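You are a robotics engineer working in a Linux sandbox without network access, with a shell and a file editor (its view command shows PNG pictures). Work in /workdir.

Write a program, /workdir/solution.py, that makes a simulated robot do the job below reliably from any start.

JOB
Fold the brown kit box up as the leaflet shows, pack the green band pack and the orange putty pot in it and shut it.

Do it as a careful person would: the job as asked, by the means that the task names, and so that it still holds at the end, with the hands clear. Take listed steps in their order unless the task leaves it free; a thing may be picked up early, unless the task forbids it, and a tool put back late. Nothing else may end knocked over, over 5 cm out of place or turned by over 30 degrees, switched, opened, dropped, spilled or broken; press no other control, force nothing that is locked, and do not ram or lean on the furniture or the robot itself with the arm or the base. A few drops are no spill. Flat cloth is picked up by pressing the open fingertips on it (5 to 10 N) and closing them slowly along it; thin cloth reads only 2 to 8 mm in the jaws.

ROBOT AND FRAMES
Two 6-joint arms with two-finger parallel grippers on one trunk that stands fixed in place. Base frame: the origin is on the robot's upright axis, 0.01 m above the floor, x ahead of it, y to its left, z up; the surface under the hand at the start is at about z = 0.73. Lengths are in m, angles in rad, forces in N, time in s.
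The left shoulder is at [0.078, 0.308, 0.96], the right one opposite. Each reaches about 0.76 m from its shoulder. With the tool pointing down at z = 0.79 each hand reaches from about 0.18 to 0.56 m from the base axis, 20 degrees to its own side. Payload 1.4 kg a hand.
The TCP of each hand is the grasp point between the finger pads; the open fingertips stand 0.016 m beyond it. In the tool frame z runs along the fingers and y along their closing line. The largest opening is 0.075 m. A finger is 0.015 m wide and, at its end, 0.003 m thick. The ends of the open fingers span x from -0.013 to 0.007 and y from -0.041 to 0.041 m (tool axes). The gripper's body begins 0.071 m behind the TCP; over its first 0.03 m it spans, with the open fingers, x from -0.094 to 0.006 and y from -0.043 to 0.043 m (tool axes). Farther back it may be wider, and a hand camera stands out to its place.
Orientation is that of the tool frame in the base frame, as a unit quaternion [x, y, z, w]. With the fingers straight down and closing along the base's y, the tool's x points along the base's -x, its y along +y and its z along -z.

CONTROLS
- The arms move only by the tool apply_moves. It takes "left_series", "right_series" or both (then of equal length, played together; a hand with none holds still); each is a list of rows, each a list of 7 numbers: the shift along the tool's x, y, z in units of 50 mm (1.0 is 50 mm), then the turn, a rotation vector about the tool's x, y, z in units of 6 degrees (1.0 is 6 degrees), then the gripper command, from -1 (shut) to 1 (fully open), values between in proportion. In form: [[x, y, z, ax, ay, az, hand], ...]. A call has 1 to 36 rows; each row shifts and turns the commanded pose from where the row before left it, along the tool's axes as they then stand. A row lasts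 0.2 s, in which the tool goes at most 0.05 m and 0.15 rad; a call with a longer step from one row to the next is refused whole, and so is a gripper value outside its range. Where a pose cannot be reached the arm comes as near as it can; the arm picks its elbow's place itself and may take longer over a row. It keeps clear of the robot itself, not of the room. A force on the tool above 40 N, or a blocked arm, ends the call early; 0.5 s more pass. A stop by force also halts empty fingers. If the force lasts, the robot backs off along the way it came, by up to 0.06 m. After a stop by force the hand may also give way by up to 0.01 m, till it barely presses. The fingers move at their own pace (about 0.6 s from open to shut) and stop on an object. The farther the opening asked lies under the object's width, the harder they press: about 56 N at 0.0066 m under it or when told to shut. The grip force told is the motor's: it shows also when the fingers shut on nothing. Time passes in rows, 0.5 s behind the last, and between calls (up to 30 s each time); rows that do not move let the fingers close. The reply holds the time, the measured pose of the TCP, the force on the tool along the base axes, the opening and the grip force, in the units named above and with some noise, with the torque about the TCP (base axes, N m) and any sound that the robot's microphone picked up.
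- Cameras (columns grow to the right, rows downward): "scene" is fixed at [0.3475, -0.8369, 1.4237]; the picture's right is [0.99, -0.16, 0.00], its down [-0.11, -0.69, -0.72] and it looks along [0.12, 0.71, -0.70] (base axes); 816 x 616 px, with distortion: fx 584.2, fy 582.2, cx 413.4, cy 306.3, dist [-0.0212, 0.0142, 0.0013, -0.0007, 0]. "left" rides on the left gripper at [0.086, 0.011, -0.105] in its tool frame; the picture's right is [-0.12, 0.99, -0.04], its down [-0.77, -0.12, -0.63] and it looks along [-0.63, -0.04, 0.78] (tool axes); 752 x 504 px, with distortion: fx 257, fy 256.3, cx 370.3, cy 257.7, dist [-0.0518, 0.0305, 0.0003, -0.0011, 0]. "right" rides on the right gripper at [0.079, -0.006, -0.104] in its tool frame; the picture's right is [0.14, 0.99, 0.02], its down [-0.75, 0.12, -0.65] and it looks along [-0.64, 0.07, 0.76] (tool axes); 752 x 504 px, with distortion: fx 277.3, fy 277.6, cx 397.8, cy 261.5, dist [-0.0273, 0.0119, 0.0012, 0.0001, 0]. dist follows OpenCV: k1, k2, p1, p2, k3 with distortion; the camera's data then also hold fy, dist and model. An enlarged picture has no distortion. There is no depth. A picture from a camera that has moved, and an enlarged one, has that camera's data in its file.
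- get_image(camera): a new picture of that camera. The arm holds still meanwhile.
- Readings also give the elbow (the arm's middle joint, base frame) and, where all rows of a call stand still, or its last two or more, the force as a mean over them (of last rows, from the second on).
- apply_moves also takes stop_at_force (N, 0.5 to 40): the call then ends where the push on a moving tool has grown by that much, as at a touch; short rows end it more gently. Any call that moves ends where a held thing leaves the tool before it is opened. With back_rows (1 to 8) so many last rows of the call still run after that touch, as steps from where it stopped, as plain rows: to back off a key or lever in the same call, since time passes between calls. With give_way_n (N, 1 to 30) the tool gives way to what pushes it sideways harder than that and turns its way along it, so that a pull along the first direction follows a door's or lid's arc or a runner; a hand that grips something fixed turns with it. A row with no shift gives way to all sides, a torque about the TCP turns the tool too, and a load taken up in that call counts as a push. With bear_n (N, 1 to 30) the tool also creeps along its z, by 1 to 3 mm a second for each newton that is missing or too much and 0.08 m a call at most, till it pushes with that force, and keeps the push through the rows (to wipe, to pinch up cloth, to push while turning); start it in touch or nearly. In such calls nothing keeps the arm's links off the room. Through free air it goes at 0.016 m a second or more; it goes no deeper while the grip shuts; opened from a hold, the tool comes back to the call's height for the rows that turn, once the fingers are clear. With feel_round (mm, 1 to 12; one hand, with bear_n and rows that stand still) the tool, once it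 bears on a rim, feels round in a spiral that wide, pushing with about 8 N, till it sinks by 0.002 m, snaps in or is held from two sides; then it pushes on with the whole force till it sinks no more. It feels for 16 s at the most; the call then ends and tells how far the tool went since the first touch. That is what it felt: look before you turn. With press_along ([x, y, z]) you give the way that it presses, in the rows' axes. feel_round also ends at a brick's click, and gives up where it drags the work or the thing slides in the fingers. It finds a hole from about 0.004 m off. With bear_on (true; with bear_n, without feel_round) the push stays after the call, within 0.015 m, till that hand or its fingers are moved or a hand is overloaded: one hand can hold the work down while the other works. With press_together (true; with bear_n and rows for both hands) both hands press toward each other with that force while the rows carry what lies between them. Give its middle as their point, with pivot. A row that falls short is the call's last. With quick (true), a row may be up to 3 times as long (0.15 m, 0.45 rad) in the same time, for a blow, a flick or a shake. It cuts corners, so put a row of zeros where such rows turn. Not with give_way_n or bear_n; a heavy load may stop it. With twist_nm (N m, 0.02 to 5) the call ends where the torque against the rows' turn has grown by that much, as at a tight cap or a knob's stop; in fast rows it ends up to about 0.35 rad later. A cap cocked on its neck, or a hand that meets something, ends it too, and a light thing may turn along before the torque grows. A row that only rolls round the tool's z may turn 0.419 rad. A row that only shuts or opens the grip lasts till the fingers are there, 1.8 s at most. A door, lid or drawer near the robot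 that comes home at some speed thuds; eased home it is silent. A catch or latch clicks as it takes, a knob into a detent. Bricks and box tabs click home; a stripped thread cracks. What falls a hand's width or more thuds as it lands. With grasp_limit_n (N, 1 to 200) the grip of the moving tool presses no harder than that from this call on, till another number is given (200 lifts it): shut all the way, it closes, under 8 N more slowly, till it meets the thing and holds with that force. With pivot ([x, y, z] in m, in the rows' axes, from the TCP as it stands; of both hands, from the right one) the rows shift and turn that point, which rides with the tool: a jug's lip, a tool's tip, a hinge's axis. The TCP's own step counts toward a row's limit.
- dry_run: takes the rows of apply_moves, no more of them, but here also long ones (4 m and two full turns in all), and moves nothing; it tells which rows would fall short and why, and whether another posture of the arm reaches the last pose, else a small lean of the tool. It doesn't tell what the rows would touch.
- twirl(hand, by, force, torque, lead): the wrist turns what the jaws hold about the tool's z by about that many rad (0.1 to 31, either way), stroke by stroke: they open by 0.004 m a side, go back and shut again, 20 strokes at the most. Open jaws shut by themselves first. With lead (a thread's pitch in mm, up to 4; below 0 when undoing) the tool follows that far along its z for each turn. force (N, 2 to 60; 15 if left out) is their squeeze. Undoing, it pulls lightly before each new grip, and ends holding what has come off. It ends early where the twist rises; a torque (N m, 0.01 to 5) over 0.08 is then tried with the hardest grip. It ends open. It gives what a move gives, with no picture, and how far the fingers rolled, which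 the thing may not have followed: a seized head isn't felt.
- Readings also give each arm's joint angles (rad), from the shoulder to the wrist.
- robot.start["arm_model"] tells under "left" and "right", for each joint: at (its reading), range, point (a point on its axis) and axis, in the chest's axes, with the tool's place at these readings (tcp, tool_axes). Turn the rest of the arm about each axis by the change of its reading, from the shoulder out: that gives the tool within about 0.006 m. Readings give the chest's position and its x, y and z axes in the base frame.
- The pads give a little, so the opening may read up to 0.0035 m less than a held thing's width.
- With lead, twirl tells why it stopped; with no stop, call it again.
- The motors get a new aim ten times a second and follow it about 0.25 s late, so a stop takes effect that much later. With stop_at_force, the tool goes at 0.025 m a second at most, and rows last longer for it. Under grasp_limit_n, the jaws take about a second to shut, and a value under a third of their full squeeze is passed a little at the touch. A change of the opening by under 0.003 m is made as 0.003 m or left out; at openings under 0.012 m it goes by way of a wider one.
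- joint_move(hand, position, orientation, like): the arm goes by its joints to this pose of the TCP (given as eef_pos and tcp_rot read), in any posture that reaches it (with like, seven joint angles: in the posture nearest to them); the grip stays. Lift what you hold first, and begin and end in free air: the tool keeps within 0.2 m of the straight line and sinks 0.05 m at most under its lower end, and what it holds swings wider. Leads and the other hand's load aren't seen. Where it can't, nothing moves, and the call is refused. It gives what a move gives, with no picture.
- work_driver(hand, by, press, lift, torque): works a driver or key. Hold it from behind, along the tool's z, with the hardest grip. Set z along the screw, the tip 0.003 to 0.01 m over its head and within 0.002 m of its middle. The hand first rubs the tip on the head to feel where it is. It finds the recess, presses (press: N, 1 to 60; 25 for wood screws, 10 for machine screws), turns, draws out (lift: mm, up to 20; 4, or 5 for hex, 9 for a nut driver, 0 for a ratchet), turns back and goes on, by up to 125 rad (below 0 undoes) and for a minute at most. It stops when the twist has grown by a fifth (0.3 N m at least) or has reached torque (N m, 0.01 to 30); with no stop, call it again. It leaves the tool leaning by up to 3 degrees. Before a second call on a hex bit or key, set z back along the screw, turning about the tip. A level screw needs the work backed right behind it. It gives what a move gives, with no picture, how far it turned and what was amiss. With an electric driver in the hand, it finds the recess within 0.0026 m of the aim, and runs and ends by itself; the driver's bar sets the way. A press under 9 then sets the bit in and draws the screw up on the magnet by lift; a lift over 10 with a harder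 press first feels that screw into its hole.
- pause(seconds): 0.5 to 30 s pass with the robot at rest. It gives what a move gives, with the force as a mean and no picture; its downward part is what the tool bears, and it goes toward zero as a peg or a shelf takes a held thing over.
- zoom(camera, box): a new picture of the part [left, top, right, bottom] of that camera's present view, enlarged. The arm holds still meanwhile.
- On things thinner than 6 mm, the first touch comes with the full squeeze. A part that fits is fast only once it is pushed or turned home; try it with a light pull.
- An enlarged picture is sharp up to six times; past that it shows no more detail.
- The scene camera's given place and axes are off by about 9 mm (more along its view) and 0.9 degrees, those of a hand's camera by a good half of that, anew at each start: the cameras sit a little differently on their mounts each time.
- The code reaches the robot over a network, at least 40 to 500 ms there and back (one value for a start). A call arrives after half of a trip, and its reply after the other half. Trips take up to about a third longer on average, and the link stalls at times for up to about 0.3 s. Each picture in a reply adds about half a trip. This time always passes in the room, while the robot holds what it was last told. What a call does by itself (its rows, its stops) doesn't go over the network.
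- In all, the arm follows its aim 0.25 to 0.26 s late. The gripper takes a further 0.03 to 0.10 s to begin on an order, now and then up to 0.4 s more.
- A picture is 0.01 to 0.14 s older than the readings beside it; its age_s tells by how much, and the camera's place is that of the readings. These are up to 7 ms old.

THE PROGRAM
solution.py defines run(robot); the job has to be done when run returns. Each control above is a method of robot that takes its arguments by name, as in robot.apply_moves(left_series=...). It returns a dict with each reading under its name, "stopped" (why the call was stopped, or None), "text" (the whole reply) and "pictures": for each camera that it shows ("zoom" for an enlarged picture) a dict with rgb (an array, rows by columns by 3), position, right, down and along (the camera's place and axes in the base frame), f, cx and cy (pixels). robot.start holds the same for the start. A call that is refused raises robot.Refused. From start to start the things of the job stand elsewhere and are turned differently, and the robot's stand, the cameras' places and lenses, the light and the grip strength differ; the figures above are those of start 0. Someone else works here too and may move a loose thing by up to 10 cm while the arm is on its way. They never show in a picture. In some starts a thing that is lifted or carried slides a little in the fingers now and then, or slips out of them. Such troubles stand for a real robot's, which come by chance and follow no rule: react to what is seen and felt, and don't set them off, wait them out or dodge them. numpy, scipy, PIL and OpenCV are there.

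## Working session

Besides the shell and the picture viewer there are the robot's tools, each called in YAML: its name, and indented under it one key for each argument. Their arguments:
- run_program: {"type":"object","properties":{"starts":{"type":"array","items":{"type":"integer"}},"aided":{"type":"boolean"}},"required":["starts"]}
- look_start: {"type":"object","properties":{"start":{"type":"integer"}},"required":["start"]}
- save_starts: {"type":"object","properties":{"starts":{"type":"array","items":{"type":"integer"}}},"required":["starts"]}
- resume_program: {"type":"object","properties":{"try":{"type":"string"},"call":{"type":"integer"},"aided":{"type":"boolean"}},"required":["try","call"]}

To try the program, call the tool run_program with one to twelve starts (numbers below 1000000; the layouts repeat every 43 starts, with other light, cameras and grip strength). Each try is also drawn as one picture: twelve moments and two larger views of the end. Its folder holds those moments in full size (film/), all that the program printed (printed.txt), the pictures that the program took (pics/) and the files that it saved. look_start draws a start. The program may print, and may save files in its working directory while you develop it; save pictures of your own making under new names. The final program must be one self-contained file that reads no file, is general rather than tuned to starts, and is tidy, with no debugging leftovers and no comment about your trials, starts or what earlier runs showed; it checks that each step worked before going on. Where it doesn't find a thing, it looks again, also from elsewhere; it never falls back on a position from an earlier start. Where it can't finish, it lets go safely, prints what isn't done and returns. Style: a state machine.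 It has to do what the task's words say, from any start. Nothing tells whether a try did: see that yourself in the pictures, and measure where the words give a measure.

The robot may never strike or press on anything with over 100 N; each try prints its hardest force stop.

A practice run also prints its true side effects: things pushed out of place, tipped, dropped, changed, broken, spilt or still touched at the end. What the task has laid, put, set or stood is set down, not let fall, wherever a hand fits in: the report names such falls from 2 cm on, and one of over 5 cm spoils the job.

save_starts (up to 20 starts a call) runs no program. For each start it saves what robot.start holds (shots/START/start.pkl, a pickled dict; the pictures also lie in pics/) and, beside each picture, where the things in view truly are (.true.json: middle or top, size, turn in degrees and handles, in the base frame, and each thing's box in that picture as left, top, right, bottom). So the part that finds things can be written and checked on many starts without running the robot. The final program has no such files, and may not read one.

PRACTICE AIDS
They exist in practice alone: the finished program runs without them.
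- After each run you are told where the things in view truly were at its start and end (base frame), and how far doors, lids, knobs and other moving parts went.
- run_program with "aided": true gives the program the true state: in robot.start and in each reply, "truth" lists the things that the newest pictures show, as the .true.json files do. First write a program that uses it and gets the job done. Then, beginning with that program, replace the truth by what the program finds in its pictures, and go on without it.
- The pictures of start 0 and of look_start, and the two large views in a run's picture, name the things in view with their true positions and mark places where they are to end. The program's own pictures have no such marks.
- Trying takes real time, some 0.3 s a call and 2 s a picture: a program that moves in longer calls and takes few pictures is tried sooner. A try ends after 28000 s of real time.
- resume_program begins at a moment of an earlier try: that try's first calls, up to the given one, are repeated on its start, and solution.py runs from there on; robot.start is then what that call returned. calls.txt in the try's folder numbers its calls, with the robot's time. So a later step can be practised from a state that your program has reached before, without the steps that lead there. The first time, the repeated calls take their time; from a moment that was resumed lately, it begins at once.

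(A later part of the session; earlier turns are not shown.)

```bash
cd /workdir && cat src/h_skills.py
```

```text
# ----------------------------------------------------------------------------
# Handling card
# ----------------------------------------------------------------------------

PITCH = (-38, 38)
SIGNS = (1, -1)
ON_FLOOR = (-65, 65), (-65, 65)
ON_LID = (-65, 65), (-230, -160)
ANYWHERE = (-76, 76), (-200, 170)
ELASTIC = 11.5
ROLLING = [(74, 40, 15), (84, 48, 20), (88, 50, 42), (88, 45, 82), (90, 55, 125)]
UNROLLED = {"front": (13, 27, 41, 54), "rim": (24,), "inner": (15, 35, 55, 73)}


def off_line(stroke, hold):
    """The cost of the turning moment that a stroke's first push has about the holding fingers."""
    return abs((hold.spot - stroke.base.spot(0, stroke.along)) @ stroke.base.axis) * 0.025 * stroke.pushes


class Hands(Rig):
    """The ways in which the robot handles the box."""

    keep = 0.64

    def __init__(self, robot):
        super().__init__(robot)
        self.rehearsed = []

    def choose(self, *search):
        if self.rehearsed:
            log('planned', *self.rehearsed[0])
            return self.rehearsed.pop(0)
        room, plans = roomiest(*search)
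        if room < TIGHT:
            raise NoRoom("the hands have no room for the next step")
        return plans

    def families(self, kind, given, choices, bounds, boxes=None):
        """The families of plans of a kind: one for each combination of the choices."""
        boxes = [self.belief.box] if boxes is None else boxes

        @functools.lru_cache
        def spaces(hand, touching):
            return [self.space(hand, touching, True, box) for box in boxes]

        def stands(plan):
            return ((space, *stand) for space in spaces(plan.hand, plan.touching) for stand in plan.stands(space.box))

        return [(functools.partial(kind, *given, *choice), bounds, stands) for choice in itertools.product(*choices)]

    def holds(self, area, force, folds, kind=Hold):
        """The ways to hold the box down within an area, given in mm, among them the present hold."""
        area, found = np.array(area) * MM, []
        for hand in HANDS:
            way = area.mean(1) - apply(inverse(self.belief.box), SHOULDER[hand])[:2]
            bearing = bearing_of(way)
            lean = -unit(way) * np.interp(np.linalg.norm(way), (0.42, 0.65), (0, 30))
            bounds = [*area, (bearing - 120, bearing + 120), *((mid - 35, mid + 35) for mid in lean)]
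            found += self.families(kind, (hand, force, folds), [], bounds)
        if self.hold and (np.abs(self.hold.spot[:2] - area.mean(1)) < np.ptp(area, axis=1) / 2 + MM).all():
            self.hold.cost, self.hold.force, self.hold.folds = 0, force, folds
            found += self.families(lambda: self.hold, (), [], [])
        return found

    def home_in(self, hand, place):
        """Brings a hand to a place that is given relative to the box, and looks till it is there."""
        for _ in range(3):
            pose, gap = place(self.belief.box)
            self.travel(hand, pose, gap)
            self.look(hand)
            if np.linalg.norm(apply(place(self.belief.box)[0], TIP) - apply(pose, TIP)) < 6 * MM:
                return
        raise Trouble("the hand does not find its place over the box")

    def take_places(self, strokes, area, force, folds=()):
        """Chooses a stroke, holds the box down for it and brings the other hand over its start."""
        stroke, hold = self.choose(strokes, self.holds(area, force, folds), off_line)
        if hold is not self.hold:
            self.lift_off()
            self.hold_down(hold)
        self.home_in(stroke.hand, stroke.hover)
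        return stroke

    def hold_down(self, hold):
        hand = hold.hand
        self.park(OTHER[hand])
        self.home_in(hand, hold.hover)
        self.land(hand, self.belief.box @ hold.local)
        self.felt_height(hand, hold.tip, hold.height)
        self.hold, hold.pose = hold, self.belief.box @ hold.local
        self.move(hand, [self.brace(0 * Z)], 0.01)
        self.where(hand)
        self.belief.loosen_box(3 * MM, 1)

    def brace(self, push):
        """The holding hand's command against a push that is given in the box's frame."""
        hold = self.hold
        force = -0.7 * self.belief.box[:3, :3] @ (push * [1, 1, 0]) - hold.force * Z
        return pressing(hold.hand, hold.pose, force, hold.tip)

    def lift_off(self):
        if self.hold:
            hold, self.hold = self.hold, None
            pose = self.pose(hold.hand)
            self.move(hold.hand, [pose, hold.gap, hold.gap, shifted(pose, (hold.rise + 0.01) * Z)], 0.015)
            self.belief.loosen_box(4 * MM, 1.5)

    def lower(self, stroke):
        """Brings the fingers down beside the card."""
        hand, box = stroke.hand, self.belief.box
        trim = self.settle(hand, stroke.hover(box)[0])
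        self.move(hand, [shifted(stroke.hover(box, up)[0], trim) for up in (0.03, 0)], 0.015, stop_at_force=GUARD)
        log('lowered', round(self.lag(hand)[2] * 1000))
        if self.lag(hand)[2] > 10 * MM:
            raise Trouble("the fingers came down on the card")

    def work(self, stroke, stages, step=0.012):
        """Runs a stroke through these angles and forces, with the holding hand bracing against it."""
        box, rows = self.belief.box, []
        for angle, force in stages:
            rows.append({stroke.hand: stroke.command(box, angle, force),
                         self.hold.hand: self.brace(stroke.station(angle)[3] * force)})
        self.move_together(rows, step)

    def drive(self, stroke, angle, goal, force):
        """Takes a stroke on to the goal, pushing harder as long as the finger falls behind."""
        hand, most = stroke.hand, 2.5 * force + 1
        for _ in range(int((goal - angle) / 6) + 6):
            aim = min(angle + 16, goal)
            self.work(stroke, [((angle + aim) / 2, force), (aim, force)])
            angle, miss = stroke.progress(self.belief.box, self.pose(hand), self.gap(hand), aim)
            log('drive', round(aim), round(angle), round(force, 1), round(miss * 1000))
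            ang(self,hand)
            if angle > goal - 3 or miss > 0.4 * stroke.radius:
                break
            force = np.clip(force + 150 * stroke.radius * np.radians(aim - angle), 0, most)
        return angle, force

    def ease_off(self, stroke, angle, force, rest):
        """Lets the crease set, follows the card back to where it rests, and lifts the hand."""
        self.call("pause", seconds=4)
        self.where(stroke.hand)
        ang(self,stroke.hand)
        self.work(stroke, [(angle + (rest - angle) * share, min(force, 3) * (1 - share))
                           for share in np.linspace(0.1, 1, 7)], 0.02)
        self.move(stroke.hand, [stroke.clear(self.belief.box, rest, 10 * MM, up) for up in (0, stroke.lift)], 0.02)
        self.belief.loosen_box(4 * MM, 2)

    def rests(self, peaks):
        """Where creases come to rest after being folded to these angles."""
        return {name: max(angle - ELASTIC, 0) * self.keep for name, angle in peaks.items()}

    def pushes(self, kind, stages, hinges, keys, depth=0.0):
        panel = PANELS[hinges[-1]]
        edge = [(p - panel.hinge) @ panel.axis for p in panel.outline
                if (p - panel.hinge) @ panel.outward > panel.length - MM]
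        along = (-0.015, 0.015) if hinges == FRONT else (min(edge) + 18 * MM, max(edge) - 18 * MM)
        return self.families(kind, (stages, hinges, keys, depth), [HANDS, SIGNS], [PITCH, along, (0.055 if hinges == LID else AJAR, OPEN)])

    def prise(self, hinges, keys, spots, force, peak=42):
        stages = [(angle, force) for angle in np.linspace(0, peak, 7)]
        stroke = self.take_places(self.pushes(Prise, stages[::6], hinges, keys), spots, 18 if hinges == LID else 24)
        hand, belief = stroke.hand, self.belief
        self.land(hand, stroke.hover(belief.box, 0)[0])
        tip = stroke.tip(stroke.gap)
        self.felt_height(hand, tip, -HALF_CARD)
        rows, inward = [], -stroke.base.outward
        for back, push in ((7 * MM, 0), (-PLAY, 3), (-PLAY, force + 1)):
            pose = stroke.clear(belief.box, 0, back)[0]
            rows.append({hand: pressing(hand, pose, belief.box[:3, :3] @ (push * inward - 3.5 * Z), tip),
                         OTHER[hand]: self.brace(push * inward)})
        self.move_together(rows, 0.01)
        self.where(hand)
        self.expected = stroke.angles(peak * 0.36)
        self.work(stroke, stages[1:], 0.025)
        self.ease_off(stroke, *stages[-1], peak * 0.36)
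        self.look(hand)

    def push(self, hinges, keys, spots, peak, force=7.5):
        belief = self.belief
        start = sum(belief.angles[name] for name in hinges)
        panel = PANELS[hinges[-1]]
        depth = apply(panel_frame(hinges[-1], belief.angles), panel.spot(panel.length))[2] - 2 * MM
        stages = [(start, force), (max(start, 90), 4), (peak, 4)]
        stroke = self.take_places(self.pushes(Push, stages, hinges, keys, depth), spots, 24)
        self.lower(stroke)
        self.expected = self.rests(stroke.angles(peak))
        if start < 60:
            self.work(stroke, [(angle, np.interp(angle, (25, 60), (force, force * 0.6)))
                               for angle in np.linspace(start, 60, 8)])
        self.where(stroke.hand)
        ang(self,stroke.hand)
        angle, force = self.drive(stroke, max(start, 60), peak, force * 0.45)
        self.ease_off(stroke, angle, force, sum(self.rests(stroke.angles(angle)).values()))
        self.look(stroke.hand)
        return angle

    def tuck(self, ear, spots, peak):
        belief, side = self.belief, PANELS[ear].parent
        start = belief.angles[ear]
        stages = [(start, 1), (max(start, 45), 2), (95, 1.5), (peak, 1.5)]
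        strokes = self.families(Tuck, (stages, ear, belief.angles[side]), [HANDS],
                                [(-30, 25), (-9, -2), (-20, 30), (AJAR, OPEN)])
        stroke = self.take_places(strokes, spots, 18)
        self.lower(stroke)
        self.expected = self.rests({ear: peak})
        if start < 50:
            self.work(stroke, [(angle, 1.5) for angle in np.linspace(start, 50, 8)], 0.012)
        self.where(stroke.hand)
        ang(self,stroke.hand)
        angle, force = self.drive(stroke, max(start, 50), peak, 1.2)
        self.ease_off(stroke, angle, force, self.rests({ear: angle})[ear])
        belief.expect(side, belief.angles[side], 4)
        self.look(stroke.hand)
        return angle

    def roll(self, spots):
        """Rolls the inner wall over the ears, and keeps it there till its tabs have clicked."""
        belief = self.belief
        clasp, chock = self.choose(
            self.families(Clasp, ("left",), [SIGNS], [(-20, 20), (-0.025, 0.025)]),
            self.families(Chock, ("right", 15), [], [(-0.065, 0.065), (-180, 180), (-35, 35), (-45, -10)]))
        now = np.array([belief.angles[name] for name in FRONT])
        taut = np.minimum(now / self.keep + ELASTIC, ROLLING[-1])
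        keys = [now, taut] + [np.maximum(taut, key) for key in ROLLING if (key > taut).any()]
        given = [(sum(now), 1), (150, 3), (185, 3), (270, 0)], keys, clasp.hand, clasp.flip, clasp.pitch, clasp.along
        stroke = self.take_places(self.families(Roll, given, [], [(-16, -8)]), spots, 18)
        self.lower(stroke)
        before, self.heard = belief.angles, ""
        try:
            self.roll_over(stroke, sum(now), np.clip(sum(taut), 150, 185))
            self.pinch(clasp)
            self.clinch(clasp, chock)
        except Trouble:
            for name in ROLLED:
                belief.expect(name, before[name], 4)
            self.expected = UNROLLED
            raise
        self.locked = tuple(ROLLED)
        for name in ROLLED:
            belief.expect(name, 89.5, 0.5)
        self.look(clasp.hand)

    def roll_over(self, stroke, start, taut):
        """Takes the inner wall down between the sides; where it jams on the ears, it eases off and tries harder."""
        hand, box = stroke.hand, self.belief.box
        self.work(stroke, [(angle, np.interp(angle, (start, taut), (1, 3))) for angle in np.linspace(start, taut, 9)])
        self.where(hand)
        fine(self,hand,*ROLLED)
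        for most in (14, 18, 22, 25):
            angle, force = taut, 3.5
            while angle < 240 and force < most:
                aim = angle + 12
                self.work(stroke, [(aim, force)], 0.008)
                angle, miss = stroke.progress(box, shifted(self.pose(hand), 0.35 * MM * force * Z), self.gap(hand), aim)
                log('drive', round(aim), round(angle), round(force, 1), round(miss * 1000))
                if miss > 16 * MM:
                    raise Trouble("the finger has slipped off the inner wall")
                force = max(force + 0.3 * (aim - angle - 3), 1)
            fine(self,hand,*ROLLED)
            if angle >= 240:
                return
            self.work(stroke, [(angle, 3), (170, 1), (155, 0), (155, 0)], 0.008)
            self.where(hand)
            taut = 150
        raise Trouble("the inner wall jams")

    def unroll(self, spots):
        """Opens a half-rolled wall, which would drag the ears along if it were raised as it is."""
        now = [self.belief.angles[name] for name in FRONT]
        stroke = self.take_places(self.families(Unroll, (now,), [HANDS, SIGNS], [PITCH, (-0.015, 0.015)]), spots, 20)
        self.lower(stroke)
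        self.expected = UNROLLED
        self.work(stroke, stroke.stages)
        self.call("pause", seconds=4)
        fine(self,stroke.hand,*ROLLED)
        self.move(stroke.hand, [stroke.clear(self.belief.box, 4, -0.02, up) for up in (0.025, 0.08)], 0.015)
        self.belief.loosen_box(4 * MM, 2)
        self.look(stroke.hand)

    def pinch(self, clasp):
        hand = clasp.hand
        for name, value in ROLLED.items():
            self.belief.expect(name, value, 2)
        self.move_together([{hand: (clasp.pose(self.belief.box), 0.012), OTHER[hand]: self.brace(0 * Z)}],
                           0.008, grasp_limit_n=16)
        self.move(hand, [SHUT, SHUT])
        self.where(hand)
        fine(self,hand,*ROLLED)
        if not 4 * MM < self.gap(hand) < 18 * MM or np.linalg.norm(self.lag(hand)) > 15 * MM:
            raise Trouble("the jaws do not hold the rolled wall")

    def bear_down(self, hand, pose, forces):
        self.move(hand, [pressing(hand, shifted(pose, -0.2 * MM * force * Z), -force * Z) for force in forces], 0.008)

    def clinch(self, clasp, chock):
        """One hand keeps the foot of the inner wall in while the other presses the tabs into their slots."""
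        belief, hand, other = self.belief, clasp.hand, chock.hand
        self.lift_off()
        with contextlib.suppress(Unseen):
            self.home_in(other, chock.hover)
        self.land(other, belief.box @ chock.local)
        onward = belief.box[:3, 1]
        seat = shifted(belief.box @ chock.local, (chock.slack + PLAY) * onward)
        seating = [pressing(other, seat, 3 * onward - down * Z, chock.tip) for down in (2, 2, chock.force)]
        self.move(other, seating, 0.006)
        self.where(other)
        self.move(hand, [0.03, 0.03, clasp.pose(belief.box, 0.055)], 0.02, grasp_limit_n=200)
        belief.loosen_box(4 * MM, 2)
        press, _ = self.choose(self.families(Press, (hand, 27), [], [(-0.05, 0.05), (-180, 180), (-30, 30), (-10, 35)]),
                            self.families(lambda: chock, (), [], []))
        with contextlib.suppress(Unseen):
            self.home_in(hand, press.hover)
        fine(self,hand,*FRONT)
        pose = belief.box @ press.local
        pose = shifted(pose, self.settle(hand, shifted(pose, 9 * MM * Z)))
        for _ in range(4):
            self.bear_down(hand, pose, (3, 12, 20, press.force))
            self.where(hand, other)
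            fine(self,hand,*FRONT)
            eased = self.pose(other)
            self.move(other, [eased, shifted(eased, 6 * MM * Z - 8 * MM * onward)], 0.005)
            if "click" in self.heard:
                break
            self.bear_down(hand, pose, (8,))
            self.move(other, seating, 0.006)
        self.move(hand, [pose, press.hover(belief.box)], 0.012)
        self.move(other, [shifted(chock.hover(belief.box)[0], -5 * MM * onward)], 0.012)
        belief.loosen_box(5 * MM, 2)
        if "click" not in self.heard:
            raise Trouble("the tabs have not clicked")

    def pokes(self, keys, hand, gap=SHUT):
        return self.families(Poke, (keys, gap, hand), [SIGNS], [PITCH, (-0.03, 0.03), (-0.7, 0.7)])

    def follow(self, poke, first, last, step=0.015):
        self.move(poke.hand, [poke.command(self.belief.box, *stage) for stage in poke.leg(first, last)], step)

    def raise_back(self):
        """Swings the lid up from under its edge, slides down behind it and pushes the back wall upright."""
        belief = self.belief
        now = *_, flap = [belief.angles[name] for name in COVER]
        _, y, z = apply(panel_frame("lid", belief.angles), PANELS["flap"].hinge) / MM
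        lean = np.interp(sum(now), (65, 95), (-46, -32))
        keys = [("floor", y - 32, -max(z - 18, 12), now, lean + 7, 0), ("lid", 140, 17, now, lean, 1.5),
                ("lid", 134, 10, (4, 30, flap), lean - 2, 1), ("lid", 131, 0, (14, 34, flap), -50, 0.6),
                ("lid", 131, 0, (19, 37, flap), -62, 0.4), ("lid", 30, 0, (22, 46, flap), -62, 0.5),
                ("lid", 8, 0, (55, 32, flap), -58, 1), ("back", 44, 0, (72, 28, flap), -50, 1.5),
                ("back", 44, -4, (91, 28, flap), -35, 3), ("back", 50, 0, (55, 25, flap), -55, 0),
                ("floor", -200, -65, (45, 22, flap), -45, 0)]
        poke, clamp = self.choose(self.pokes(keys, "right"), self.families(
            Clamp, ({"back": 91, "lid": 29}, "left"), [SIGNS], [PITCH, (-0.05, 0.05), (0, 30)]))
        self.lift_off()
        self.park("right")
        self.home_in("left", clamp.hover)
        clamp.pose = shifted(belief.box @ clamp.local, self.settle("left", clamp.hover(belief.box)[0]))
        self.move("left", [clamp.pose, SHUT, SHUT], 0.012, grasp_limit_n=8)
        self.hold = clamp
        self.home_in("right", poke.hover)
        self.lower(poke)
        self.expected = {"back": 42, "lid": 22}
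        self.follow(poke, 0, 5)
        fine(self,'right',*COVER)
        self.follow(poke, 5, 8)
        self.call("pause", seconds=4)
        fine(self,'right',*COVER)
        self.follow(poke, 8, 10)
        self.lift_off()
        belief.loosen_box(8 * MM, 3)
        self.look("left", "right")

    def shut_lid(self):
        """One hand brings the lid over and then backs the box; the other bends the flap in and presses the lid home."""
        belief = self.belief
        now = *_, flap = [belief.angles[name] for name in COVER]
        over, bent, entered = (90, 65, flap), (90, 65, 115), (90, 77, 106)
        lean = min(sum(now[:2]) - 118, -36)
        back_keys = [("lid", 70, 25, now, lean, 0), ("lid", 70, 0, now, lean, 0.3),
                     ("lid", 70, 0, (86, max(now[1], 44), flap), -36, 0.6),
                     ("lid", 70, 0, over, -33, 0.8), ("lid", 70, 0, entered, -28, 2.5),
                     ("lid", 70, 0, (90, 91, 90), -20, 6), ("lid", 70, 60, (90, 90, 90), -20, 0)]
        front_keys = [("flap", 28, 15, over, 25, 0), ("flap", 28, 0, over, 25, 0.5), ("flap", 28, 0, bent, 30, 2),
                      ("flap", 23, 0, entered, 30, 2), ("flap", 15, 25, entered, 25, 0)]
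        back, = self.choose(self.pokes(back_keys, "right", OPEN))
        front, = self.choose(self.pokes(front_keys, "left"))
        self.park("left")
        self.home_in("right", back.hover)
        self.follow(back, 0, 3)
        trim = 0 * Z
        for _ in range(3):
            for name, angle in zip(COVER, over):
                belief.expect(name, angle, 4)
            belief.loosen_box(6 * MM, 2)
            self.home_in("left", front.hover)
            short = sum(over[:2]) - belief.angles["back"] - belief.angles["lid"]
            if abs(short) < 2:
                break
            trim = trim - np.radians(short) * 0.06 * Z
            self.move("right", [shifted(back.command(belief.box, 3, 0.8)[0], trim)], 0.01)

        def backing(number, push):
            pose, _ = back.command(belief.box, *back.leg(number, number)[0])
            return pressing("right", shifted(pose, trim), 0.7 * push * belief.box[:3, 1])

        for k in (0,1,2):
            self.move_together([{"left": front.command(belief.box, number, force), "right": backing(max(number + 1, 3), force)}
                                for number, force in front.leg(k, k+1)], 0.008)
            log((apply(inverse(belief.box)@self.pose('left'),TIP)-front.station(k+1)[0])*1000,(apply(inverse(belief.box)@self.pose('right'),back.tip(OPEN))-back.station(max(3,k+2))[0])*1000)
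            fine(self,'left',*COVER)
        self.move_together([{"left": front.command(belief.box, 4, 0), "right": backing(4, 0)}], 0.008)
        fine(self,'left',*COVER)
        self.follow(back, 4, 5, 0.008)
        fine(self,'left',*COVER)
        self.follow(back, 5, 6, 0.01)
        belief.loosen_box(8 * MM, 3)
        for name, angle in zip(COVER, (60, 45, flap)):
            belief.expect(name, angle, 5)
        self.expected = dict(zip(COVER, (85, 85, 86)))
        self.look("left", "right")

    def grips(self, walls, stand):
        return self.families(Grip, (), [walls, HANDS, SIGNS], [(-48, 48), (-0.055, 0.055)],
                             [self.belief.box, self.belief.box_at(stand)])

    def grip_wall(self, grip):
        self.lift_off()
        self.park(OTHER[grip.hand])
        self.home_in(grip.hand, grip.hover)
        box = self.belief.box
        self.move(grip.hand, [grip.pose(box, 6 * MM, 0.04), grip.pose(box, 6 * MM), (grip.pose(box), SHUT), SHUT],
                  0.015, grasp_limit_n=30)
        self.where(grip.hand)

    def slide(self, grip, stand):
        box, goal = self.belief.box, self.belief.box_at(stand)
        self.move(grip.hand, [grip.pose(blend(box, goal, share), 0, 2 * MM) for share in np.linspace(0, 1, 6)], 0.012)
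        self.where(*HANDS)
        goal = shifted(goal, self.lag(grip.hand) * [1, 1, 0])
        self.move(grip.hand, [grip.pose(goal), (grip.pose(goal, 6 * MM), AJAR), AJAR, grip.pose(goal, 6 * MM, 0.06)], 0.012)
        self.belief.expect_box(*goal[:2, 3], stand[2], 6 * MM, 3)

    def shift(self, walls, stand):
        """Slides the box to another stand by one of its upright walls."""
        grip, = self.choose(self.grips(walls, stand))
        self.grip_wall(grip)
        self.slide(grip, stand)
        self.look(grip.hand, "scene")

    def draw_out(self, walls, covered, stand):
        """Draws the blank from under a cloth that lies on these points, while the other hand keeps the cloth in place."""
        belief, way = self.belief, self.belief.box[:3, 1]
        x, y, _ = apply(inverse(belief.box), covered).T
        spot = np.clip(x[y >= np.median(y)].mean(), -0.06, 0.06), y.max() + 8 * MM
        pins = self.families(Pin, (spot, np.ptp(y) + 20 * MM), [], [(60, 120), (-5, 5), (15, 40)])
        pin, grip = self.choose(pins, self.grips(walls, stand))
        hand = pin.hand
        self.grip_wall(grip)
        self.home_in(hand, pin.hover)
        start = shifted(self.land(hand, belief.box @ pin.local), 2 * MM * Z)
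        end = shifted(start, -pin.length * way)
        pinning = pressing(hand, shifted(end, -4 * MM * Z), -pin.force * Z)
        self.move(hand, [start, end, SHUT, SHUT, pinning], 0.006, grasp_limit_n=30)
        self.where(hand)
        fine(self,hand,'flap')
        self.slide(grip, stand)
        fine(self,hand,'flap')
        self.move(hand, [end, pin.gap, pin.gap, pin.gap, *(shifted(start, up * Z) for up in (5 * MM, 0.08))], 0.012)
        self.look(grip.hand, "scene")

    def viewpoint(self, hand, target, turn, sway, height):
        peer, = self.choose(self.families(Peer, (hand, target, turn, sway, height), [], [(-0.05, 0.15), (5, 38), (0, 0.08)]))
        return peer.pose

    def calibrate(self, hand):
        self.park(OTHER[hand])
        views = []
        for spot, turn, sway, height in (((0, 0, 0), 70, 15, 0.16), ((0.04, 0, 0), 0, 0, 0.19),
                                         ((0.06, 0.04, 0), -70, -15, 0.1)):
            self.travel(hand, self.viewpoint(hand, apply(self.belief.box, spot), turn, sway, height), OPEN)
            views.append(self.picture(hand))
        find_fingertips(self.belief, hand, views)
        for view in views:
            self.take_in([view], {})
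        return views
```

```bash
cd /workdir && cat src/k_job.py && cat src/b_box.py
```

```text
# ----------------------------------------------------------------------------
# The job, as a state machine
# ----------------------------------------------------------------------------

SIDES = ("near", "far")
EARS = ("far back ear", "near back ear", "far front ear", "near front ear")
HINGE = [(0,), (180,)]
RAISING = [(0, 0, 0), (5, 20, 15), (10, 42, 20), (30, 43, 20), (65, 44, 20), (90, 50, 22)]
LIFTED = 9

# Where the box should stand for a step (x, distance from the instruments, yaw), a spot beside
# the card that must be free for a fingertip, and how to vary the stand; lengths in mm.
NEARBY = np.array([(0, 0, 0), (0, 0, -10), (0, 0, 10), (25, 0, 0), (-25, 0, 0), (0, 35, 0), (0, -35, 0),
                   (-25, 0, -18), (25, 0, 18)])
AFAR = np.array([(0, 0, 0), (0, 100, 0), (-25, -60, 0), (0, 170, 0), (0, 100, 25), (0, 170, -25), (0, 230, 0)])
Place = collections.namedtuple("Place", "x distance yaw spot variations", defaults=[(0, 0), NEARBY])
WALL_PLACE = Place(395, 250, 5, (0, 200))
LID_PLACE = Place(385, 175, 3, (0, -315))
PACK_PLACE = Place(385, 175, 3, variations=AFAR)
SHUT_PLACE = Place(385, 175, 3)

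# The angle at which a crease should rest, below which it is folded again, and below which it
# is of no use; the furthest that it can be folded; where the box is held; and where it stands.
Crease = collections.namedtuple("Crease", "rest good least furthest hold place")
CREASES = {
    "near": Crease(83, 72, 62, 141, ON_FLOOR, Place(405, 250, 8, (-153, 0))),
    "far": Crease(83, 72, 62, 141, ON_FLOOR, Place(385, 250, 5, (153, -30))),
    "far back ear": Crease(92, 87, 78, 160, ANYWHERE, WALL_PLACE),
    "near back ear": Crease(92, 87, 78, 160, ANYWHERE, WALL_PLACE),
    "far front ear": Crease(78, 68, 58, 155, ANYWHERE, WALL_PLACE),
    "near front ear": Crease(78, 68, 58, 155, ANYWHERE, WALL_PLACE),
    "far wing": Crease(97, 91, 84, 172, ON_LID, Place(370, 115, 0, (142, -230))),
    "near wing": Crease(97, 91, 84, 172, ON_LID, Place(395, 115, 6, (-142, -230))),
    "flap": Crease(66, 56, 45, 150, ON_LID, Place(390, 115, 4, (0, -343))),
}


class Defeat(Exception):
    """The job cannot be finished."""


class Job(Packer):
    """Each state makes one step, or finds its part done, and gives the next state."""

    def __init__(self, robot):
        super().__init__(robot)
        self.tries, self.covered = collections.Counter(), []

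    @property
    def walls(self):
        """The sides by which the box can be gripped."""
        return [side for side in SIDES if self.belief.angles[side] > 60]

    def run(self):
        state, upset = self.survey, False
        try:
            while state:
                try:
                    if upset:
                        self.recover()
                    upset = False
                    state = state()
                    checkpoint(self, state)
                except (Trouble, self.robot.Refused) as trouble:
                    log('TROUBLE', trouble)
                    upset = True
                    self.count(state.__name__, 8, trouble)
        except Defeat as defeat:
            print("Not done: %s, and all that follows it (%s)." % (state.__doc__.lower().rstrip("."), defeat))
        self.withdraw()

    def count(self, what, most, complaint):
        """Counts a try at something, and gives the number of earlier ones."""
        self.tries[what] += 1
        if self.tries[what] > most:
            raise Defeat(complaint)
        return self.tries[what] - 1

    def let_go(self):
        """Frees and lifts the working hand and then the holding one; a carried item is kept."""
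        holding, self.hold = self.hold and self.hold.hand, None
        for hand in sorted(HANDS, key=lambda name: name == holding):
            gap = SHUT if self.carrying(hand) else min(self.gap(hand) + 0.015, OPEN)
            rise = self.table + 0.11 - apply(self.pose(hand), TIP)[2]
            if rise > 0:
                with contextlib.suppress(Trouble):
                    self.move(hand, [self.pose(hand), gap, gap, shifted(self.pose(hand), rise * Z)], 0.015)
        if not any(map(self.carrying, HANDS)):
            self.taken = None

    def withdraw(self):
        self.let_go()
        with contextlib.suppress(Trouble, self.robot.Refused):
            if self.taken:
                self.carry(self.taken.pose(0.05))
                self.set_down(self.taken.pose(0), self.taken.gap, 0.05)
            for hand in HANDS:
                self.park(hand)

    def recover(self):
        """After a step has gone wrong: gets clear and sees anew where the box is and how it is folded."""
        self.let_go()
        self.rehearsed = []
        if self.map and not self.taken:
            for hand in HANDS:
                with contextlib.suppress(Trouble):
                    self.park(hand)
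            self.belief.loosen_box(8 * MM, 3)
            self.inspect(self.expected)

    def inspect(self, folds):
        """Looks at the box with each hand's camera in turn."""
        frames = panel_frames(self.belief.angles)
        target = np.mean([0 * Z] + [apply(frames[name], PANELS[name].hinge) for name in folds], 0) * [1, 1, 0]
        self.lift_off()
        turn = CHANCE.uniform(-25, 25)
        views = [self.peer(hand, apply(self.belief.box, target), turn) for hand in HANDS]
        self.take_in(views, folds, True)
        for item in self.loose:
            self.sight(item, views)

    def crowding(self, stand, spot):
        """By how much, at this stand, the card lacks free table, and a spot beside it."""
        belief = self.belief
        rim = np.vstack([a + (np.roll(a, 1, 0) - a) * share for a in outlines(belief.angles) for share in (0, 0.33, 0.67)])
        rim, pose = rim[rim[:, 2] < 0.025], belief.box_at(stand)
        spot = apply(pose, [(*spot, 0)] * np.array(MM))
        return np.maximum([6 * MM - self.map.clearance(apply(pose, rim)).min(),
                           -self.map.clearance(apply(blend(belief.box, pose, 0.5), rim)).min() / 2,
                           0.1 - self.map.support(pose[:3, 3]),
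                           18 * MM - self.map.clearance(spot).min(), 14 * MM - self.map.support(spot).min()], 0)

    def stands(self, place):
        """Free stands for the box near a place; first the present one, if it is nearly as good."""
        def misfit(stand, wish):
            distance = self.map.before_fence(stand * (1, 1, 0))
            return np.r_[((stand[0] / MM, distance / MM, stand[2]) - wish) / (20, 20, 7),
                         self.crowding(stand, place.spot) / (5 * MM)]

        for number, wish in enumerate(place[:3] + place.variations):
            ideal = np.array([wish[0] * MM, self.map.before_fence(wish[0] * MM * X) - wish[1] * MM, wish[2]])
            best = min((least_squares(misfit, ideal + offset, x_scale=(0.02, 0.02, 7), diff_step=0.01, args=(wish,))
                        for offset in block((-0.02, 0.02), (-0.02, 0.02), (-8, 8))), key=lambda result: result.cost)
            if number == 0 and (misfit(self.belief.stand, wish) ** 2).sum() / 2 < best.cost + 1.5:
                yield self.belief.stand
            yield best.x

    def perform(self, place, step):
        """Makes a step, after sliding the box to where the hands have room for it."""
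        belief, rehearsals = self.belief, []
        for stand in self.stands(place) if self.walls else [belief.stand]:
            rehearsals.append(Rehearsal(self, stand, step))
            log('stand', (stand * [1000, 1000, 1]).round(), round(rehearsals[-1].room * 1000, 1), round(self.crowding(stand, place.spot).max() * 1000))
            if rehearsals[-1].room > (4 * rehearsals[-1].elsewhere - 0.7 * len(rehearsals)) * MM:
                break
        best = max(rehearsals, key=lambda rehearsal: rehearsal.room - 2.5 * MM * rehearsal.elsewhere)
        if best.room < TIGHT:
            raise NoRoom("the hands have no room for the next step")
        if best.elsewhere:
            self.shift(self.walls, best.stand)
        self.rehearsed = best.plans if (np.abs(belief.stand - best.stand) < (8 * MM, 8 * MM, 2.5)).all() else []
        return step(self)

    def wanting(self, names):
        """Those of these creases that have to be folded further."""
        return [name for name in names if self.belief.angles[name]
                < (CREASES[name].good if self.tries["fold", name] < 2 else CREASES[name].least)]

    def next_stroke(self, name):
        """Lifts a flat panel off the table, or folds it so far that it springs back to its rest."""
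        crease = CREASES[name]
        peak = min(ELASTIC + crease.rest / self.keep, crease.furthest)
        if name in EARS:
            return lambda hands: hands.tuck(name, crease.hold, peak)
        if self.belief.angles[name] > LIFTED:
            return lambda hands: hands.push((name,), HINGE, crease.hold, peak, 7.5 if name in SIDES else 6)
        force = (9 if name in SIDES else 8) + self.tries["lift", name]
        return lambda hands: hands.prise((name,), HINGE, crease.hold, force)

    def crease(self, name):
        """Makes the next stroke on a crease, and learns how much of a fold the card keeps."""
        crease, belief = CREASES[name], self.belief
        reached = self.perform(crease.place, self.next_stroke(name))
        if reached is None:
            self.count(("lift", name), 5, "the %s panel does not lift" % name)
            return
        self.count(("fold", name), 5, "the %s panel does not stay folded" % name)
        if belief.doubt(name) > 4:
            self.inspect({name: crease.rest})
        if belief.angles[name] > 0.6 * crease.rest and reached > 90:
            self.keep = np.clip(belief.angles[name] / (reached - ELASTIC), 0.4, 0.8)

    def survey(self):
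        """Finding the box."""
        belief = self.belief
        if locate_box(belief, [self.overview(), *map(self.picture, HANDS)], np.arange(0, 360, 4)) < 0.6:
            for hand in HANDS:
                self.travel(hand, forward(hand, PARKED[hand] * CHANCE.uniform(0.3, 1, 6)), OPEN)
            raise Trouble("no flat box is to be seen")
        sides = apply(belief.box, np.vstack(outlines({})))[:, 1]
        self.obstacles = {"left": block((0, 1), (sides.max(), 1), (0, self.table + 0.125)),
                          "right": block((0.2, 1), (-1, sides.min()), (0, self.table + 0.07))}
        views = self.calibrate("right") + self.calibrate("left")
        self.park("left")
        views.append(self.overview())
        fit_box(belief, views[-1:])
        self.map = TableMap(belief, views)
        self.obstacles = dict(self.map.pieces)
        for item in self.items:
            self.sight(item, views)
        self.covered = cloth_on_flap(belief, views)
        log('covered', len(self.covered))
        return self.sides

    def uncover(self):
        """Drawing the blank from under a cloth."""
        belief = self.belief
        distance = min(0.06, self.map.before_fence(belief.box[:3, 3]) - 0.205)

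        def ease(stand):
            room = Rehearsal(self, belief.stand, lambda hands: hands.draw_out(self.walls, self.covered, stand)).room
            log('draw', stand * 1000, room * 1000, self.crowding(stand, (0, 0)) * 1000)
            return min(room, ENOUGH) - self.crowding(stand, (0, 0)).sum() / 2

        stands = [belief.stand + distance * heading(belief.yaw + bearing) for bearing in (90, 75, 105, 120)]
        self.draw_out(self.walls, self.covered, max(stands, key=ease))
        self.tries["draw"] += 1
        self.covered = cloth_on_flap(belief, [self.peer("right", apply(belief.box, PANELS["flap"].hinge))])
        log('covered', len(self.covered))
        return self.sides

    def sides(self):
        """Folding the sides up."""
        def ease(side):
            room = Rehearsal(self, self.belief.stand, self.next_stroke(side)).room
            return min(room, ENOUGH) - self.crowding(self.belief.stand, CREASES[side].place.spot).sum() / 2

        if self.walls and len(self.covered) >= (8, 20, np.inf)[self.tries["draw"]]:
            return self.uncover
        order = sorted(SIDES, key=self.belief.angles.get, reverse=True)
        if self.belief.angles[order[0]] <= LIFTED:
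            order.sort(key=ease, reverse=True)
        return self.fold_all(order, self.sides, self.ears)

    def fold_all(self, names, this, following):
        wanting = self.wanting(names)
        if wanting:
            self.crease(wanting[0])
        return this if wanting else following

    def ears(self):
        """Turning the ears in."""
        return self.fold_all(EARS, self.ears, self.front)

    def front(self):
        """Rolling the front wall over till its tabs click."""
        if self.locked:
            return self.wings
        behind = (-65, 65), (-65, 0)
        if apply(panel_frame("inner", self.belief.angles), PANELS["inner"].spot(PANELS["inner"].length))[2] < 9 * MM:
            force = 8 + self.count(("lift", FRONT), 6, "the front wall does not lift") / 2
            self.perform(WALL_PLACE, lambda hands: hands.prise(FRONT, RAISING, behind, force, 70))
        elif self.belief.angles["rim"] + self.belief.angles["inner"] > 72:
            self.count(("unroll", FRONT), 5, "the front wall does not open again")
            self.perform(WALL_PLACE, lambda hands: hands.unroll(behind))
        elif self.belief.angles["front"] < 25:
            self.count(("fold", FRONT), 4, "the front wall does not stay up")
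            self.perform(WALL_PLACE, lambda hands: hands.push(FRONT, RAISING, behind, 140, 6))
        else:
            self.count(("roll", FRONT), 4, "the tabs do not click")
            self.perform(WALL_PLACE, lambda hands: hands.roll(((-65, 65), (-200, 0))))
        return self.front

    def wings(self):
        """Creasing the lid's wings and flap."""
        return self.fold_all(["far wing", "near wing", "flap"], self.wings, self.back)

    def back(self):
        """Raising the back wall and the lid."""
        if self.belief.angles["back"] > 22:
            return self.pack
        if self.belief.angles["lid"] + self.belief.angles["back"] < 10:
            earlier = self.count(("lift", LID), 5, "the lid does not lift")
            spots = (-45, 45), (20, 50)
            self.perform(LID_PLACE, lambda hands: hands.prise(LID, HINGE, spots, 7 + earlier / 2, 40 + 2 * earlier))
        else:
            self.count(("fold", LID), 4, "the back wall does not stay up")
            self.perform(LID_PLACE, Hands.raise_back)
        return self.back

    def pack(self):
        """Packing the band pack and the putty pot."""
        if self.taken:
            self.put()
        for item in self.loose:
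            self.seek(item)
        if not self.loose:
            return self.shut
        self.count("take", 12, "the %s cannot be taken" % self.loose[0].name)
        steps = [functools.partial(Packer.fetch, item=item) for item in self.loose]
        if steps[1:]:
            steps.sort(key=lambda step: Rehearsal(self, self.belief.stand, step).strain)
        self.perform(PACK_PLACE, steps[0])
        return self.pack

    def shut(self):
        """Shutting the lid."""
        if self.belief.angles["back"] + self.belief.angles["lid"] > 175:
            return None
        self.count("shut", 4, "the lid does not stay shut")
        self.perform(SHUT_PLACE, Hands.shut_lid)
        return self.shut


def run(robot):
    Job(robot).run()


# ----------------------------------------------------------------------------
# The box: origin in the middle of its floor, y to the front wall, x to the far side
# ----------------------------------------------------------------------------

HALF_CARD = 1.5 * MM


class Panel:
    """A stiff panel of the blank: its hinge and its outline, in mm, as the blank lies flat."""

    def __init__(self, parent, hinge, outward, outline):
        self.parent = parent
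        self.outward = np.asarray(outward, float)
        self.hinge = self.outward * hinge * MM
        self.axis = np.cross(self.outward, Z)
        points = np.array([(x, y, 0.0) for x, y in outline]) * MM
        area = np.cross(points, np.roll(points, -1, 0))[:, 2].sum()
        self.outline = points if area > 0 else points[::-1]
        self.length = ((points - self.hinge) @ self.outward).max()
        self.slab = block(*zip(points.min(0) - HALF_CARD * Z, points.max(0) + HALF_CARD * Z))
        self.hinge = self.hinge + self.axis * (self.slab.mean(0) @ self.axis)
        self.pivot = pivot(self.hinge, self.axis)

    def spot(self, out, along=0.0, up=0.0):
        """The point so far out from the hinge's middle, along the hinge and above the card's middle."""
        return self.hinge + out * self.outward + along * self.axis + up * Z


def make_panels():
    def mirrored(half):
        return half + [(-x, y) for x, y in half[::-1]]

    def flipped(points, sx, sy=1):
        return [(sx * x, sy * y) for x, y in points]

    side = [(91.5, -78), (143.2, -78), (143.2, 78), (91.5, 78)]
    ear = [(94.6, 78), (141.5, 78), (141.5, 117), (131.4, 137), (94.6, 137)]
    wing = [(87.2, -140.7), (93.3, -140.9), (103.5, -147.5), (116, -161), (124.6, -174.7),
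            (132.5, -190), (132.5, -263.5), (87.2, -281.5)]
    panels = {
        "floor": Panel(None, 0, Y, mirrored([(91.5, -81.5), (91.5, 81.5)])),
        "front": Panel("floor", 81.5, Y, mirrored([(91.3, 81.5), (91.3, 134.5)])),
        "rim": Panel("front", 134.5, Y, mirrored([(87.6, 134.5), (87.6, 141.4)])),
        "inner": Panel("rim", 141.4, Y, mirrored([(87.6, 141.4), (84.5, 189.8)])),
        "back": Panel("floor", 81.5, -Y, mirrored([(91.3, -81.5), (91.3, -134.6)])),
        "lid": Panel("back", 134.6, -Y, mirrored([(87.2, -134.6), (87.2, -287.3)])),
        "flap": Panel("lid", 287.3, -Y, mirrored([(83.3, -287.3), (71.3, -333)])),
    }
    for name, sx in (("near", -1), ("far", 1)):
        panels[name] = Panel("floor", 91.5, sx * X, flipped(side, sx))
        panels[name + " front ear"] = Panel(name, 78, Y, flipped(ear, sx))
        panels[name + " back ear"] = Panel(name, 78, -Y, flipped(ear, sx, -1))
        panels[name + " wing"] = Panel("lid", 87.2, sx * X, flipped(wing, sx))
    return panels


PANELS = make_panels()
HINGES = [name for name in PANELS if name != "floor"]


def panel_frame(name, angles):
    """The move from a panel's place in the flat blank to its folded place."""
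    if name == "floor":
        return IDENTITY
    panel = PANELS[name]
    return panel_frame(panel.parent, angles) @ turned(panel.pivot, math.radians(angles.get(name, 0.0)))


def panel_frames(angles):
    return {name: panel_frame(name, angles) for name in PANELS}
```

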